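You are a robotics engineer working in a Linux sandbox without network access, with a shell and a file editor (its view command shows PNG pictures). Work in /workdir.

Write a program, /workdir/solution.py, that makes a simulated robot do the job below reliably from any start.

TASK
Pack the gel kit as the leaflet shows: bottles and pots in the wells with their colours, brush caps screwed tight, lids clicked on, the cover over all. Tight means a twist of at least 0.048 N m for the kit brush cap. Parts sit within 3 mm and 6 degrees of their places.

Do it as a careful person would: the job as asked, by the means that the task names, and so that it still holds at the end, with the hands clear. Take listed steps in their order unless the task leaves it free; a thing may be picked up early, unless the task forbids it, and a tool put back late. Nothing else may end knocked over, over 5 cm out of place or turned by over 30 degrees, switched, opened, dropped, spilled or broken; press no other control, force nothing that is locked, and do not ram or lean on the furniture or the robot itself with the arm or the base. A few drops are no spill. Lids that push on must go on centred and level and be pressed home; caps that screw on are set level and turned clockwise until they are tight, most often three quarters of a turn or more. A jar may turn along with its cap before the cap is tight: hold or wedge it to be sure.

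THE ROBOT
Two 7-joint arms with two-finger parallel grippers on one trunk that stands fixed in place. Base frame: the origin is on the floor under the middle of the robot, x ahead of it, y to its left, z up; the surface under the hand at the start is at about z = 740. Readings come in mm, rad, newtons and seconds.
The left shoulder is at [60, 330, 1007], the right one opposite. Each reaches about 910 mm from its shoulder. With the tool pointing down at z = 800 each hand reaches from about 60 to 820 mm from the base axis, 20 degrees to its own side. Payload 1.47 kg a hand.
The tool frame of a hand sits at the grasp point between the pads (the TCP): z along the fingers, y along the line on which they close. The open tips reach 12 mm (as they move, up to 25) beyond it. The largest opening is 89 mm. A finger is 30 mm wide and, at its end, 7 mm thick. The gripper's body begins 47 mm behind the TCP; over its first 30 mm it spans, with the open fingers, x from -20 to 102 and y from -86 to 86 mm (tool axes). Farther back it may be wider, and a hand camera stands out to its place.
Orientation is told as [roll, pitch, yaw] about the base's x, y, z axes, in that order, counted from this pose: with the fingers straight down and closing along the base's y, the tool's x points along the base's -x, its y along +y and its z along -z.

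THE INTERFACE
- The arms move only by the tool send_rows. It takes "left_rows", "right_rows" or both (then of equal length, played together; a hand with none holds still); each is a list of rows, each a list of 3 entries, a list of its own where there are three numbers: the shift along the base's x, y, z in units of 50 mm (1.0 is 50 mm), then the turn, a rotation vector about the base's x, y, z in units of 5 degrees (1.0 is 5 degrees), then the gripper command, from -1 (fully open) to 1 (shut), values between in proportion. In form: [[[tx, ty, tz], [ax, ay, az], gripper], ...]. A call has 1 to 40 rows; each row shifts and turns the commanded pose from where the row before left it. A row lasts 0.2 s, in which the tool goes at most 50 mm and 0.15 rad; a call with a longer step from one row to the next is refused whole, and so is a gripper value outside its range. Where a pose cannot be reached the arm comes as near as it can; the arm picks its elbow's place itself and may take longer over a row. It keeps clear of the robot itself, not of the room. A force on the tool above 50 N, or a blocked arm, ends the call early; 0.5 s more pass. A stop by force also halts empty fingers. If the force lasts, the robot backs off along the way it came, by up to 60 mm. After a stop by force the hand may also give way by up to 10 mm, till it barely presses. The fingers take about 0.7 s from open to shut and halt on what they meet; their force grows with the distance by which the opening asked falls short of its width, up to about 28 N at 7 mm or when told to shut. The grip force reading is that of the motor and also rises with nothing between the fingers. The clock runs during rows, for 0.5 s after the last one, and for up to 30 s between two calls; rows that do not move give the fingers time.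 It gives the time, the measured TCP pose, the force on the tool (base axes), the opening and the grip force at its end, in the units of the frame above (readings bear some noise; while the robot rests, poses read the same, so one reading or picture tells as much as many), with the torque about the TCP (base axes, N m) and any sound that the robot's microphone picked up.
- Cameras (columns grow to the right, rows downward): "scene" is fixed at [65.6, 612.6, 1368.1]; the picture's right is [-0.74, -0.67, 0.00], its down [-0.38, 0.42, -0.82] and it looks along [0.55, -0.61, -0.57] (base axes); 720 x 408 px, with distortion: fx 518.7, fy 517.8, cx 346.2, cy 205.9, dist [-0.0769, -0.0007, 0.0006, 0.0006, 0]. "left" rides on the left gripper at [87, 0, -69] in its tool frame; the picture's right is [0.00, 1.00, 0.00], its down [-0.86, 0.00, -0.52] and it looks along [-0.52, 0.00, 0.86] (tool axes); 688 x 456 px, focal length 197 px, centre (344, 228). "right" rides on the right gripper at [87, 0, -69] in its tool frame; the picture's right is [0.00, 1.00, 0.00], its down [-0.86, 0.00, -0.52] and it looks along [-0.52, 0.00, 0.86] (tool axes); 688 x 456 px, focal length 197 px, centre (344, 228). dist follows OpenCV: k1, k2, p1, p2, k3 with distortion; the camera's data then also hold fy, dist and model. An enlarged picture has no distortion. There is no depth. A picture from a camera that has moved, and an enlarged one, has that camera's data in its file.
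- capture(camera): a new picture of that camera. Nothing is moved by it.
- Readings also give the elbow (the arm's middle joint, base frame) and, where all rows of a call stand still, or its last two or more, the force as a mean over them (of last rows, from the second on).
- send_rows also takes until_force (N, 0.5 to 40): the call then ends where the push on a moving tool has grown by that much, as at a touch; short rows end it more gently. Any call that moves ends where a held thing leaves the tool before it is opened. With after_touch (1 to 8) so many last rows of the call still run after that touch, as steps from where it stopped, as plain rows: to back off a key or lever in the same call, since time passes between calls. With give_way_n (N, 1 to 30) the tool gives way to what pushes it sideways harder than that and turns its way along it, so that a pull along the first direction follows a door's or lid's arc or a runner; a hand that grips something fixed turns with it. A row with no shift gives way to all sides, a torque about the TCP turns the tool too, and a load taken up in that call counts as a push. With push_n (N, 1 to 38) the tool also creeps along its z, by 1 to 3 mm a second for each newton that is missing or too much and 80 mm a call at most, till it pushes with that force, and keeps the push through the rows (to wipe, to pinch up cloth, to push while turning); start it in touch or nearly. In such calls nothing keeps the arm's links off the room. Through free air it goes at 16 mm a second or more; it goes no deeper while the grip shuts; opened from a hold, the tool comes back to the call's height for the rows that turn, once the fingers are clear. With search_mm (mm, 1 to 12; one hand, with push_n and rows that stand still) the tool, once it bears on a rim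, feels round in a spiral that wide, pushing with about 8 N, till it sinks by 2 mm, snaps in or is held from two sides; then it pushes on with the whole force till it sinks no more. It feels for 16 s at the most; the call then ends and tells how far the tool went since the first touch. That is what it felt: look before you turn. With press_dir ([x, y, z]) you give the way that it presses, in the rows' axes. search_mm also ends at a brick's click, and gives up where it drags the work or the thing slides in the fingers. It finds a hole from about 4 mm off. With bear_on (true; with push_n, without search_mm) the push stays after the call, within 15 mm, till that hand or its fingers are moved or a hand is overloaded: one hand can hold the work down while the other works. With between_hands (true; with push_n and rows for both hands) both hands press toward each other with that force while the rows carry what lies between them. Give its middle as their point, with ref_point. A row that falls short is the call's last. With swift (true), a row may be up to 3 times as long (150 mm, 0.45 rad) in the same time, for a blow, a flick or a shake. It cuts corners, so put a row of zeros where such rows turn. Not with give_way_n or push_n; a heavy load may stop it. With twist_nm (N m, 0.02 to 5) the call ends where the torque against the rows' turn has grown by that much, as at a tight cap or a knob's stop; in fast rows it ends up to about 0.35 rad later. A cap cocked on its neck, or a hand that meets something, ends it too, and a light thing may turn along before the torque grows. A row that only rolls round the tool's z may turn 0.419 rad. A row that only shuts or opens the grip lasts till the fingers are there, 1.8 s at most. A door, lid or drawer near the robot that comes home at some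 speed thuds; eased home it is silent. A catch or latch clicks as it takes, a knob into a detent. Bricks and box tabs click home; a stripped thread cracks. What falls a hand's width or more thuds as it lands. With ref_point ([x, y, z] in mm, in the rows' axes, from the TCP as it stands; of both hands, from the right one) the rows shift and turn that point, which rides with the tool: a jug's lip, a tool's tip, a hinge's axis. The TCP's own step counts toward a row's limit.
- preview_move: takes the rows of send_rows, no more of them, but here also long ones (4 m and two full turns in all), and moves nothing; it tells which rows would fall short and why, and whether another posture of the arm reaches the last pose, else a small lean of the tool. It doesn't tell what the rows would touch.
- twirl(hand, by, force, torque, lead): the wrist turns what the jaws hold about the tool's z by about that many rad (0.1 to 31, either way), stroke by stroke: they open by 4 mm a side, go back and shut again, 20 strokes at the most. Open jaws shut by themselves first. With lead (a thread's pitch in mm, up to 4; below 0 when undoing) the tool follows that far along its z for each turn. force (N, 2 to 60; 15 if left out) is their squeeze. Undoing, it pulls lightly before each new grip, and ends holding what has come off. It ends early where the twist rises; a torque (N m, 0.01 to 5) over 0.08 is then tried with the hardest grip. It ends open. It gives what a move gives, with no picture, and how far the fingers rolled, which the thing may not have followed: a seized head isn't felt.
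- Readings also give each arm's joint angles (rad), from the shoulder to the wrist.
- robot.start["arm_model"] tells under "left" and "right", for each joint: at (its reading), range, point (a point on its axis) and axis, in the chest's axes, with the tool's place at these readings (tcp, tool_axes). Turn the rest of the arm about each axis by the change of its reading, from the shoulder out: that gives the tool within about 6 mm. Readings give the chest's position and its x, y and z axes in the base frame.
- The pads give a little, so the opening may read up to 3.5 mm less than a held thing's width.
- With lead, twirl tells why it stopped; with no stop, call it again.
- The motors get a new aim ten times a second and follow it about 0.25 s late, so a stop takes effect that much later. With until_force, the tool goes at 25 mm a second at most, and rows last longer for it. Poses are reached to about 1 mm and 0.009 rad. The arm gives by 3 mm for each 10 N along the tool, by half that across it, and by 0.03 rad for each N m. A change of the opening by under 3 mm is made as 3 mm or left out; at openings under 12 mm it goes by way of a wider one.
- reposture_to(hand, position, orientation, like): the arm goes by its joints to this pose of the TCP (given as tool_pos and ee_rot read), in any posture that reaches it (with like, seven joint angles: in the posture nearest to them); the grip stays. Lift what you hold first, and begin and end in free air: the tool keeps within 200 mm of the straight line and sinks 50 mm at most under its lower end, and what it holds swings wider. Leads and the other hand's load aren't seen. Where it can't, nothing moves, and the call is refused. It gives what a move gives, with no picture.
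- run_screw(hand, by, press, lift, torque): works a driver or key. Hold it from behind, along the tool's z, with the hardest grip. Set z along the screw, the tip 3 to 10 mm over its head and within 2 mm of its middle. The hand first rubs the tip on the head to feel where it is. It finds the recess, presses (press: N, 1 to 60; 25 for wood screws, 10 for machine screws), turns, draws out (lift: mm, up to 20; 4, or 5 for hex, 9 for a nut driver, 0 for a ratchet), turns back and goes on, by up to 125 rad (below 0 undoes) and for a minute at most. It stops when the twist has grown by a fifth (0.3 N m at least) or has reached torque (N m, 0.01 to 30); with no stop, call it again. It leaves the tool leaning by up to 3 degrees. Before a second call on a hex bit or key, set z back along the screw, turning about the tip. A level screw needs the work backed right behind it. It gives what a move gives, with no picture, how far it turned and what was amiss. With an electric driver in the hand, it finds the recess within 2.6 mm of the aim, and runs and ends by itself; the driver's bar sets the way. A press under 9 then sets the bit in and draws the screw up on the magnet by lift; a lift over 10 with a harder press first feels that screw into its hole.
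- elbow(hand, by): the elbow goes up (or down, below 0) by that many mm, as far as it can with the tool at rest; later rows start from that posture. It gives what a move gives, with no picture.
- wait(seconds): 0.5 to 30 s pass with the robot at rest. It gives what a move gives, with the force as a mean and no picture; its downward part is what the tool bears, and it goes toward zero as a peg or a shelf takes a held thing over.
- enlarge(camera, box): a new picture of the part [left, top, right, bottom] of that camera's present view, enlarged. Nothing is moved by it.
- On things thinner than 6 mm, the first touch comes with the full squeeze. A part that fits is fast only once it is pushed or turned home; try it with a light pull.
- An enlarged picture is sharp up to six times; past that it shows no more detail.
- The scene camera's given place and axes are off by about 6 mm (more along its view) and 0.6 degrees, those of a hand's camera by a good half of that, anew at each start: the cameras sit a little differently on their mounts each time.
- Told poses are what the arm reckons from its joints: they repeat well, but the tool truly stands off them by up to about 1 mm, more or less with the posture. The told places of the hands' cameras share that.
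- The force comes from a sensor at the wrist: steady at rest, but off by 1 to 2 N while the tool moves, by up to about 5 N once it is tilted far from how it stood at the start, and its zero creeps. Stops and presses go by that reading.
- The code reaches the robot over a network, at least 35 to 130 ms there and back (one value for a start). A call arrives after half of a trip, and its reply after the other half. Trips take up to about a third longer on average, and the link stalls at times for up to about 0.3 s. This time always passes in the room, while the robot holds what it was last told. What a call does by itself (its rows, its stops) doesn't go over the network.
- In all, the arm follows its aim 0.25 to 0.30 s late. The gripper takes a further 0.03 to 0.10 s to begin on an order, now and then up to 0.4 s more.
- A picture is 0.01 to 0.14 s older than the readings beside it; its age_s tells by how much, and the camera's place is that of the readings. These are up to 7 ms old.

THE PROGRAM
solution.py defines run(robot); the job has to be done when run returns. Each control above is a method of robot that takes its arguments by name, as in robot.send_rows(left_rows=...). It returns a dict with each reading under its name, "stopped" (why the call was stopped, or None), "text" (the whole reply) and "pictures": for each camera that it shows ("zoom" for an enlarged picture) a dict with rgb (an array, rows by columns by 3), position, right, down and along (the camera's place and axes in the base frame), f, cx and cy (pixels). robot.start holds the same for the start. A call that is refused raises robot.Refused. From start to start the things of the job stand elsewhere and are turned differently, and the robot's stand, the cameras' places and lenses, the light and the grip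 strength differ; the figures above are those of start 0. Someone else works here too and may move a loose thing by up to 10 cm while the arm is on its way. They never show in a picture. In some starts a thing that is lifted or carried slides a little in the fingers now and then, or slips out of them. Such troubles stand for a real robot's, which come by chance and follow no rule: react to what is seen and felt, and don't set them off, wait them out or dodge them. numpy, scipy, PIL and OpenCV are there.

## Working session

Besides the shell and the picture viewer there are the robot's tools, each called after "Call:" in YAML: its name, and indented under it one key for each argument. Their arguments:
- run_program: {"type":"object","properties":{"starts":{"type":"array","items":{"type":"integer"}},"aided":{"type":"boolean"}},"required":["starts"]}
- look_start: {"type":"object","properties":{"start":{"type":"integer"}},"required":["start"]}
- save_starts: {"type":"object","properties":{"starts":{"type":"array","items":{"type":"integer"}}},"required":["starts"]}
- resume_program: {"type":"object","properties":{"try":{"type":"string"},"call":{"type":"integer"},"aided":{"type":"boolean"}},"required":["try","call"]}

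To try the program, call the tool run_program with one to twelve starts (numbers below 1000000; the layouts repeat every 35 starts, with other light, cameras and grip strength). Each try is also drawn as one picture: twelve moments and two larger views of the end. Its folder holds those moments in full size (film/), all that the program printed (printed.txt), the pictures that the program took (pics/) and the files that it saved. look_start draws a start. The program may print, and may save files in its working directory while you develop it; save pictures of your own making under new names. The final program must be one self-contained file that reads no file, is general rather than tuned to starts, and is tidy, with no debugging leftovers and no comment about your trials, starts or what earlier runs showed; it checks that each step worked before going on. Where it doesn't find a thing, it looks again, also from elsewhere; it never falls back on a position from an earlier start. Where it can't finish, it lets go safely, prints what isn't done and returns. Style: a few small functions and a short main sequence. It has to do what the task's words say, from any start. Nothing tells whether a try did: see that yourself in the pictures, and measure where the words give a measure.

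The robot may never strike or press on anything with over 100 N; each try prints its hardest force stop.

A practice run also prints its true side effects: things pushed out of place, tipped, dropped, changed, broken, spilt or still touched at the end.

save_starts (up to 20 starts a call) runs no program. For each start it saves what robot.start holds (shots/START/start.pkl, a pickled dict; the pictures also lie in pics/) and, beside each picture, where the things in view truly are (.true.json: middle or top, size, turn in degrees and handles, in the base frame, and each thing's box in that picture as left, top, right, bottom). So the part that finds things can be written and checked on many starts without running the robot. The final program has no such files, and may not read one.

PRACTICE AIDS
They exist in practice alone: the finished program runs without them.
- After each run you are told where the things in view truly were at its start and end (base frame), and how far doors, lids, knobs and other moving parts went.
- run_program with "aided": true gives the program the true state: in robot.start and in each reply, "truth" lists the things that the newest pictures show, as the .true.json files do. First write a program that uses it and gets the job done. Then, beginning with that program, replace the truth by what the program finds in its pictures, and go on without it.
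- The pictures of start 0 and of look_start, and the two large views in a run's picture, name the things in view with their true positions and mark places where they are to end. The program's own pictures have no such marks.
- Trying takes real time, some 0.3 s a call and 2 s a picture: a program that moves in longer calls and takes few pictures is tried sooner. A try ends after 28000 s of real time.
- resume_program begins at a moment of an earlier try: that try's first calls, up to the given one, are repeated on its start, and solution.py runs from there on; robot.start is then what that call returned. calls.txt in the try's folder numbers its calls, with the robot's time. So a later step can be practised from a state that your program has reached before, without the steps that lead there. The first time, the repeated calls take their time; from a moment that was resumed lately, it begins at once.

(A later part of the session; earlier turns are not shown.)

View /workdir/tmp/a.png

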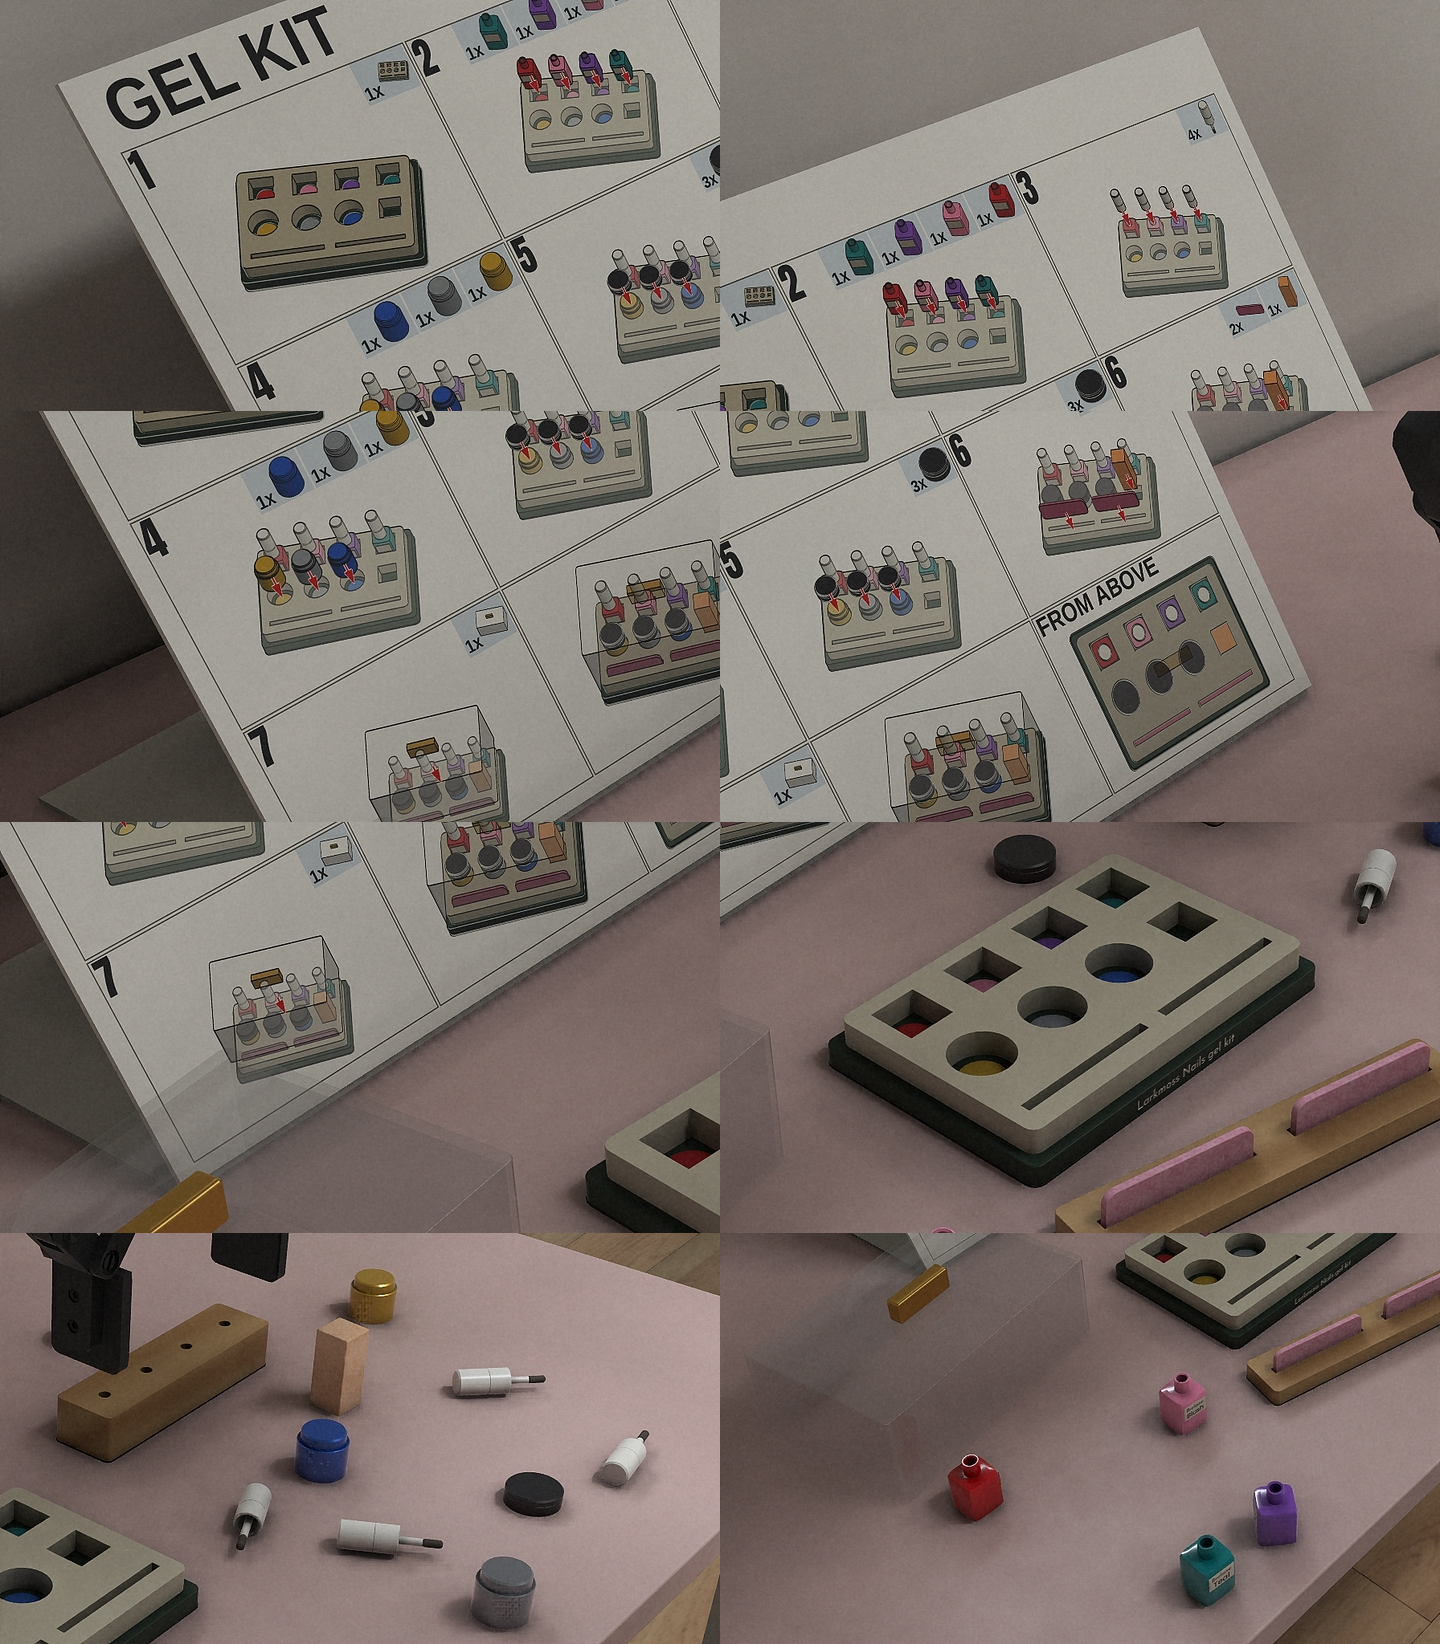

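View /workdir/runs/003_start0/film.png

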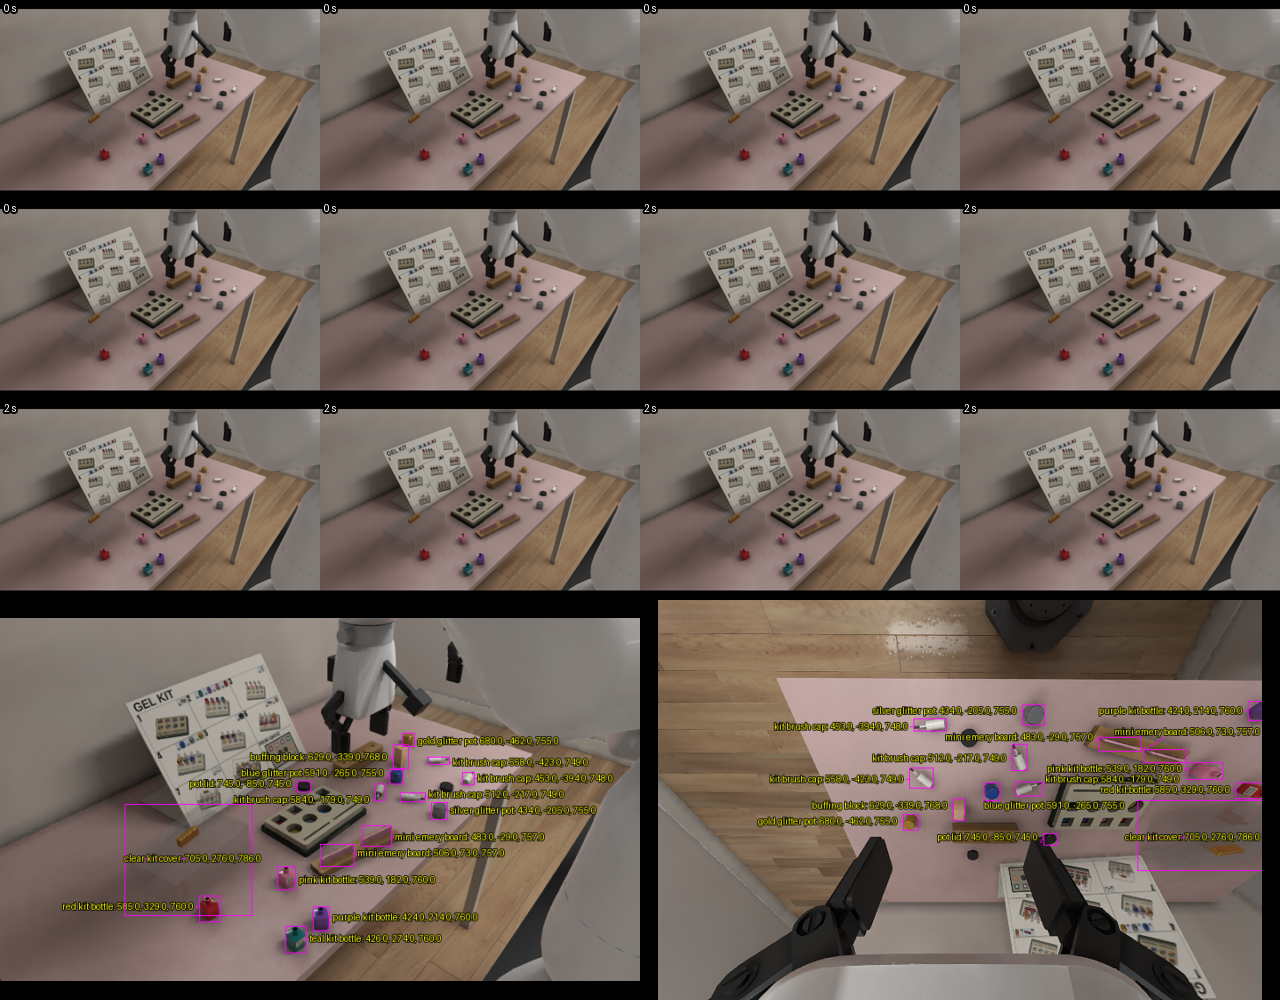

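```bash
cd /workdir; cat > tmp/lay.py <<'EOF'
import json,pickle,numpy as np,collections
A=collections.defaultdict(list)
for i in range(35):
    d=pickle.load(open(f'shots/{i}/start.pkl','rb'))
    T={}
    for c in ['scene','left','right']:
        for t in json.load(open(f'shots/{i}/pics/000_{c}.true.json'))['things']:
            T[(t['name'],tuple(t['centre']))]=t
    print(i,len(T),d['left_tool_pos'],d['right_tool_pos'],d['left_ee_rot'],d['right_ee_rot'],d['scene']['position'],round(d['scene']['f']),d['left']['f'],d['right']['f'],d['left']['rgb'].shape,d['scene']['rgb'].shape,d['chest position'], 'dist' in d['left'])
    for t in T.values(): A[t['name']].append(t['centre']+t['size']+[t['yaw'],t['tilt']]+t['foot_top_z'])
np.set_printoptions(linewidth=200,suppress=True)
for k,v in A.items():
    v=np.array(v); print(k,len(v)); print('  ',v.min(0)); print('  ',v.max(0))
EOF
python tmp/lay.py
```

```text
Traceback (most recent call last):
  File "/workdir/tmp/lay.py", line 9, in <module>
    print(i,len(T),d['left_tool_pos'],d['right_tool_pos'],d['left_ee_rot'],d['right_ee_rot'],d['scene']['position'],round(d['scene']['f']),d['left']['f'],d['right']['f'],d['left']['rgb'].shape,d['scene']['rgb'].shape,d['chest position'], 'dist' in d['left'])
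                                                                                             ~^^^^^^^^^
KeyError: 'scene'
```

```bash
cd /workdir; sed -i "s/d\['scene'\]/d['pictures']['scene']/g; s/d\['left'\]/d['pictures']['left']/g; s/d\['right'\]/d['pictures']['right']/g" tmp/lay.py; python tmp/lay.py
```

```text
0 16 [454.7, 86.2, 1042.9] [490.5, -339.0, 1033.6] [0.0, 0.0, 0.0] [0.0, 0.0, 0.0] [  65.6  612.6 1368.1] 519 197.4 197.4 (456, 688, 3) (408, 720, 3) [0.1, -0.1, 1007.0] False
1 16 [368.5, 133.4, 1075.8] [434.0, -158.6, 1034.1] [-0.002, 0.0, 0.002] [-0.002, 0.0, 0.0] [  245.  -1099.5  1581.8] 539 197.4 197.4 (456, 688, 3) (408, 720, 3) [-0.1, 0.1, 1007.1] False
2 16 [445.4, 125.6, 998.8] [403.0, -228.3, 1050.2] [0.0, 0.0, 0.0] [-0.004, -0.002, 0.001] [ 160.2 -739.5 1562.3] 539 197.4 197.4 (456, 688, 3) (408, 720, 3) [0.2, 0.1, 1007.1] False
3 16 [445.3, 125.3, 987.5] [361.3, -288.4, 1086.5] [0.0, 0.0, -0.002] [0.0, 0.0, 0.002] [ 267.8 -813.5 1882.8] 539 197.4 197.4 (456, 688, 3) (408, 720, 3) [-0.0, -0.2, 1006.9] False
4 16 [480.6, 119.8, 1001.8] [386.9, -254.3, 1091.8] [-0.002, 0.0, 0.002] [0.0, -0.003, 0.0] [   15.3 -1301.   1956.7] 539 197.4 197.4 (456, 688, 3) (408, 720, 3) [0.0, 0.0, 1007.0] False
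5 16 [449.3, 111.1, 1039.9] [402.0, -230.8, 1040.8] [0.002, 0.0, -0.002] [0.0, -0.002, -0.002] [ 218.6 -817.6 1588.4] 458 197.4 197.4 (456, 688, 3) (408, 720, 3) [0.1, -0.0, 1006.9] False
6 16 [414.3, 206.7, 1073.7] [433.7, -161.7, 1069.0] [-0.002, 0.0, 0.002] [0.0, -0.002, -0.002] [-111.3 -741.  2313.9] 539 197.4 197.4 (456, 688, 3) (408, 720, 3) [0.1, 0.0, 1007.0] False
7 16 [383.8, 76.7, 1090.8] [390.5, -248.6, 1091.7] [0.0, 0.0, 0.0] [0.0, -0.002, -0.002] [ 449.2 -769.9 1500.5] 388 197.4 197.4 (456, 688, 3) (408, 720, 3) [-0.1, 0.2, 1006.8] False
8 16 [540.5, 23.0, 982.8] [459.3, -364.9, 1066.8] [0.0, 0.0, -0.002] [0.0, 0.0, 0.0] [ 374.6 -845.6 1360.3] 482 197.4 197.4 (456, 688, 3) (408, 720, 3) [0.0, -0.1, 1007.0] False
9 16 [432.0, 166.2, 1072.3] [548.1, -293.2, 986.9] [0.0, 0.0, 0.0] [0.0, -0.002, -0.002] [ 235.9  706.2 1486.9] 465 197.4 197.4 (456, 688, 3) (408, 720, 3) [0.0, -0.0, 1007.0] False
10 16 [412.8, 209.2, 1065.8] [420.3, -193.4, 1030.7] [0.0, 0.0, 0.0] [0.0, 0.0, 0.0] [ -60.1   24.1 2186.6] 539 197.4 197.4 (456, 688, 3) (408, 720, 3) [0.0, -0.1, 1007.1] False
11 16 [437.6, 148.8, 1007.9] [552.4, -245.4, 990.8] [0.0, 0.0, -0.002] [0.0, 0.0, -0.002] [ 235.3   61.8 1817.6] 462 197.4 197.4 (456, 688, 3) (408, 720, 3) [0.0, 0.1, 1007.0] False
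12 16 [375.5, 109.9, 1066.5] [392.1, -245.2, 1092.1] [0.001, 0.0, -0.002] [0.004, -0.003, -0.002] [ 149.9 -690.8 1594.8] 435 197.4 197.4 (456, 688, 3) (408, 720, 3) [0.0, 0.1, 1006.8] False
13 16 [440.3, 142.4, 1006.5] [477.5, -299.2, 1031.0] [0.0, 0.0, 0.0] [0.0, 0.0, 0.0] [  -20.1 -1028.7  2155.2] 539 197.4 197.4 (456, 688, 3) (408, 720, 3) [-0.1, 0.0, 1006.9] False
14 16 [419.6, 194.8, 1029.0] [435.1, -159.7, 994.1] [0.002, 0.0, -0.002] [-0.004, -0.003, 0.0] [ 140.6  650.5 1443.8] 481 197.4 197.4 (456, 688, 3) (408, 720, 3) [0.1, -0.0, 1007.0] False
15 16 [462.3, 24.6, 1001.0] [455.6, -415.5, 1088.4] [0.0, -0.003, -0.002] [0.0, 0.0, 0.0] [ 111.6   90.1 2143.9] 539 197.4 197.4 (456, 688, 3) (408, 720, 3) [0.1, -0.1, 1007.0] False
16 16 [480.2, 119.7, 985.1] [406.0, -222.1, 1068.7] [0.0, -0.002, -0.002] [0.0, 0.0, 0.0] [ 244.9 -791.4 1402.7] 504 197.4 197.4 (456, 688, 3) (408, 720, 3) [-0.0, -0.1, 1007.0] False
17 16 [387.8, 53.7, 1091.5] [463.5, -307.5, 1035.9] [0.0, 0.0, 0.0] [0.0, 0.0, 0.0] [  18.3  -56.8 1832.8] 495 197.4 197.4 (456, 688, 3) (408, 720, 3) [-0.0, 0.2, 1006.9] False
18 16 [427.1, 178.2, 1072.2] [472.6, -208.8, 1002.8] [0.0, 0.0, 0.0] [0.0, 0.0, 0.0] [ -56.3 -405.6 1580. ] 499 197.4 197.4 (456, 688, 3) (408, 720, 3) [-0.0, 0.1, 1007.1] False
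19 16 [437.7, 151.7, 1004.9] [576.1, -309.5, 999.7] [0.0, -0.002, -0.002] [0.0, -0.002, -0.002] [ 318.9  107.  1858.9] 390 197.4 197.4 (456, 688, 3) (408, 720, 3) [0.3, -0.0, 1007.0] False
20 16 [371.0, 127.9, 1070.5] [360.4, -154.5, 1089.0] [0.0, -0.002, 0.0] [0.0, -0.002, -0.002] [  362.  -1028.3  1657.3] 539 197.4 197.4 (456, 688, 3) (408, 720, 3) [0.1, 0.0, 1006.9] False
21 16 [443.8, 130.6, 1006.7] [366.5, -282.6, 1078.9] [0.0, 0.0, 0.0] [0.0, 0.0, 0.0] [  223.  -1133.7  1540.8] 539 197.4 197.4 (456, 688, 3) (408, 720, 3) [0.0, 0.1, 1007.1] False
22 16 [372.0, 121.9, 1081.1] [406.7, -220.6, 1091.6] [-0.002, -0.002, -0.002] [0.0, 0.0, 0.0] [ 231.8 -703.1 1426.6] 468 197.4 197.4 (456, 688, 3) (408, 720, 3) [-0.0, 0.1, 1007.0] False
23 16 [429.0, 174.4, 1078.1] [424.2, -185.5, 1048.9] [-0.002, -0.002, 0.0] [0.0, 0.0, -0.002] [  54.6  695.2 1531. ] 539 197.4 197.4 (456, 688, 3) (408, 720, 3) [0.1, -0.1, 1006.8] False
24 16 [435.6, 156.5, 1011.1] [431.3, -280.2, 1061.5] [0.0, 0.0, 0.0] [-0.003, 0.002, 0.002] [  277.5 -1026.6  1568.1] 539 197.4 197.4 (456, 688, 3) (408, 720, 3) [-0.1, -0.0, 1007.1] False
25 16 [416.7, 202.1, 1011.9] [498.1, -112.2, 1010.7] [0.002, 0.0, 0.002] [0.0, 0.0, 0.0] [ 159.1 -656.6 1479.8] 529 197.4 197.4 (456, 688, 3) (408, 720, 3) [-0.1, 0.1, 1006.9] False
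26 16 [420.0, 194.1, 1035.9] [431.4, -167.3, 998.5] [0.0, 0.002, 0.0] [0.0, 0.0, 0.0] [ 342.2 -789.3 1380.1] 511 197.4 197.4 (456, 688, 3) (408, 720, 3) [-0.0, 0.0, 1007.0] False
27 16 [376.7, 106.8, 1071.1] [588.5, -301.3, 982.4] [0.0, 0.0, 0.0] [0.0, 0.0, 0.0] [  83.3  680.9 1450.7] 495 197.4 197.4 (456, 688, 3) (408, 720, 3) [0.0, -0.2, 1007.0] False
28 16 [409.7, 214.5, 1089.8] [596.7, -294.4, 1000.6] [0.0, 0.0, 0.0] [0.0, 0.0, 0.0] [  89.5 -408.6 1554.5] 473 197.4 197.4 (456, 688, 3) (408, 720, 3) [-0.2, -0.2, 1006.8] False
29 16 [385.4, 70.2, 1056.4] [467.0, -340.6, 1044.6] [0.0, 0.0, 0.0] [0.0, 0.0, 0.0] [   75.5 -1445.6  1747.8] 539 197.4 197.4 (456, 688, 3) (408, 720, 3) [-0.1, 0.1, 1007.0] False
30 16 [390.8, 24.7, 1091.5] [408.7, -343.4, 1060.8] [0.0, 0.0, 0.0] [0.0, 0.0, 0.0] [ 108.6 -951.6 1755.7] 539 197.4 197.4 (456, 688, 3) (408, 720, 3) [0.1, 0.0, 1006.9] False
31 16 [430.1, 171.3, 1025.9] [444.0, -131.6, 986.0] [0.0, 0.0, 0.0] [0.0, 0.0, -0.002] [ 198.6 -766.  1406.6] 483 197.4 197.4 (456, 688, 3) (408, 720, 3) [0.0, 0.2, 1007.0] False
32 16 [411.9, 210.7, 1050.5] [439.8, -145.1, 995.4] [0.0, 0.0, 0.0] [-0.005, -0.002, 0.004] [ 215.5  723.9 1533.5] 493 197.4 197.4 (456, 688, 3) (408, 720, 3) [0.1, -0.2, 1007.0] False
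33 16 [436.1, 280.0, 994.5] [444.4, -128.6, 1042.8] [0.0, 0.0, 0.0] [0.0, 0.0, 0.0] [  150.1 -1390.5  1730.2] 539 197.4 197.4 (456, 688, 3) (408, 720, 3) [-0.1, -0.0, 1007.0] False
34 16 [421.3, 191.5, 1049.1] [436.6, -154.4, 988.9] [0.0, -0.002, -0.004] [0.0, 0.0, -0.002] [-221.2 -974.8 2169.5] 539 197.4 197.4 (456, 688, 3) (408, 720, 3) [-0.2, -0.0, 1007.0] False
red kit bottle 35
   [ 302.  -52.  760.   26.   26.   40. -177.    0.  740.  780.]
   [718. 493. 760.  26.  26.  40. 175.   0. 740. 780.]
pink kit bottle 35
   [ 369.    1.  760.   26.   26.   40. -156.    0.  740.  780.]
   [710. 545. 760.  26.  26.  40. 138.   0. 740. 780.]
purple kit bottle 35
   [ 268. -237.  760.   26.   26.   40. -175.    0.  740.  780.]
   [845. 598. 760.  26.  26.  40. 177.   0. 740. 780.]
teal kit bottle 35
   [ 266.   27.  760.   26.   26.   40. -105.    0.  740.  780.]
   [781. 488. 760.  26.  26.  40. 172.   0. 740. 780.]
gold glitter pot 35
   [ 277. -462.  755.   32.   32.   30. -173.    0.  740.  770.]
   [831. 121. 755.  32.  32.  30. 172.   0. 740. 770.]
silver glitter pot 35
   [ 337. -516.  755.   32.   32.   30. -177.    0.  740.  770.]
   [846.  72. 755.  32.  32.  30. 162.   0. 740. 770.]
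blue glitter pot 35
   [ 337. -410.  755.   32.   32.   30. -169.    0.  740.  770.]
   [858. 188. 755.  32.  32.  30. 178.   0. 740. 770.]
buffing block 35
   [ 211. -461.  768.   24.   24.   55. -172.    0.  740.  795.]
   [776. 101. 768.  24.  24.  55. 179.   0. 740. 795.]
mini emery board 70
   [ 254. -155.  757.   80.    4.   26. -108.    0.  744.  770.]
   [558. 284. 757.  80.   4.  26. -62.   0. 744. 770.]
clear kit cover 35
   [ 462.  142.  786.  204.  134.   92. -176.    0.  740.  832.]
   [793. 475. 786. 204. 134.  92. 176.   0. 740. 832.]
kit brush cap 140
   [ 281. -517.  748.   18.   18.   59. -180.   90.  736.  759.]
   [914. 205. 749.  18.  18.  59. 180.  90. 738. 761.]
pot lid 35
   [ 353. -564.  745.   35.   35.   11. -173.    0.  740.  751.]
   [895. 188. 745.  35.  35.  11. 178.   0. 740. 751.]
```

```bash
cd /workdir; cat > tmp/ortho.py <<'EOF'
import json,pickle,numpy as np,cv2
def proj(c,P):
    d=P-c['position']; z=d@c['along']; x=d@c['right']/z; y=d@c['down']/z
    if 'dist' in c:
        k1,k2,p1,p2,k3=c['dist']; r2=x*x+y*y; s=1+k1*r2+k2*r2*r2+k3*r2**3
        x,y=x*s+2*p1*x*y+p2*(r2+2*x*x),y*s+p1*(r2+2*y*y)+2*p2*x*y
    return x*c['f']+c['cx'],y*c.get('fy',c['f'])+c['cy'],z
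def ortho(c,z=745,s=2.0):
    X,Y=np.meshgrid(np.arange(1100,150,-s),np.arange(750,-750,-s),indexing='ij')
    u,v,d=proj(c,np.stack([X,Y,np.full_like(X,z)],-1))
    u[d<0]=-10
    return cv2.remap(c['rgb'],u.astype('f4'),v.astype('f4'),cv2.INTER_LINEAR)
if __name__=='__main__':
  ims=[]
  for i in range(35):
    d=pickle.load(open(f'shots/{i}/start.pkl','rb'))
    im=ortho(d['pictures']['scene'],s=3.0)[:,:,::-1].copy()
    for t in json.load(open(f'shots/{i}/pics/000_scene.true.json'))['things']:
        x,y,_=t['centre']; cv2.circle(im,(int((750-y)/3),int((1100-x)/3)),2,(0,255,0),-1)
    cv2.putText(im,str(i),(5,20),0,0.7,(0,255,255),2)
    ims.append(im)
  ims.append(ims[0]*0)
  for g in range(3):
    cv2.imwrite(f'tmp/o{g}.png',np.vstack([np.hstack(ims[g*12+r*3:g*12+r*3+3]) for r in range(4)]))
EOF
python tmp/ortho.py
```

```text
(no output)
```

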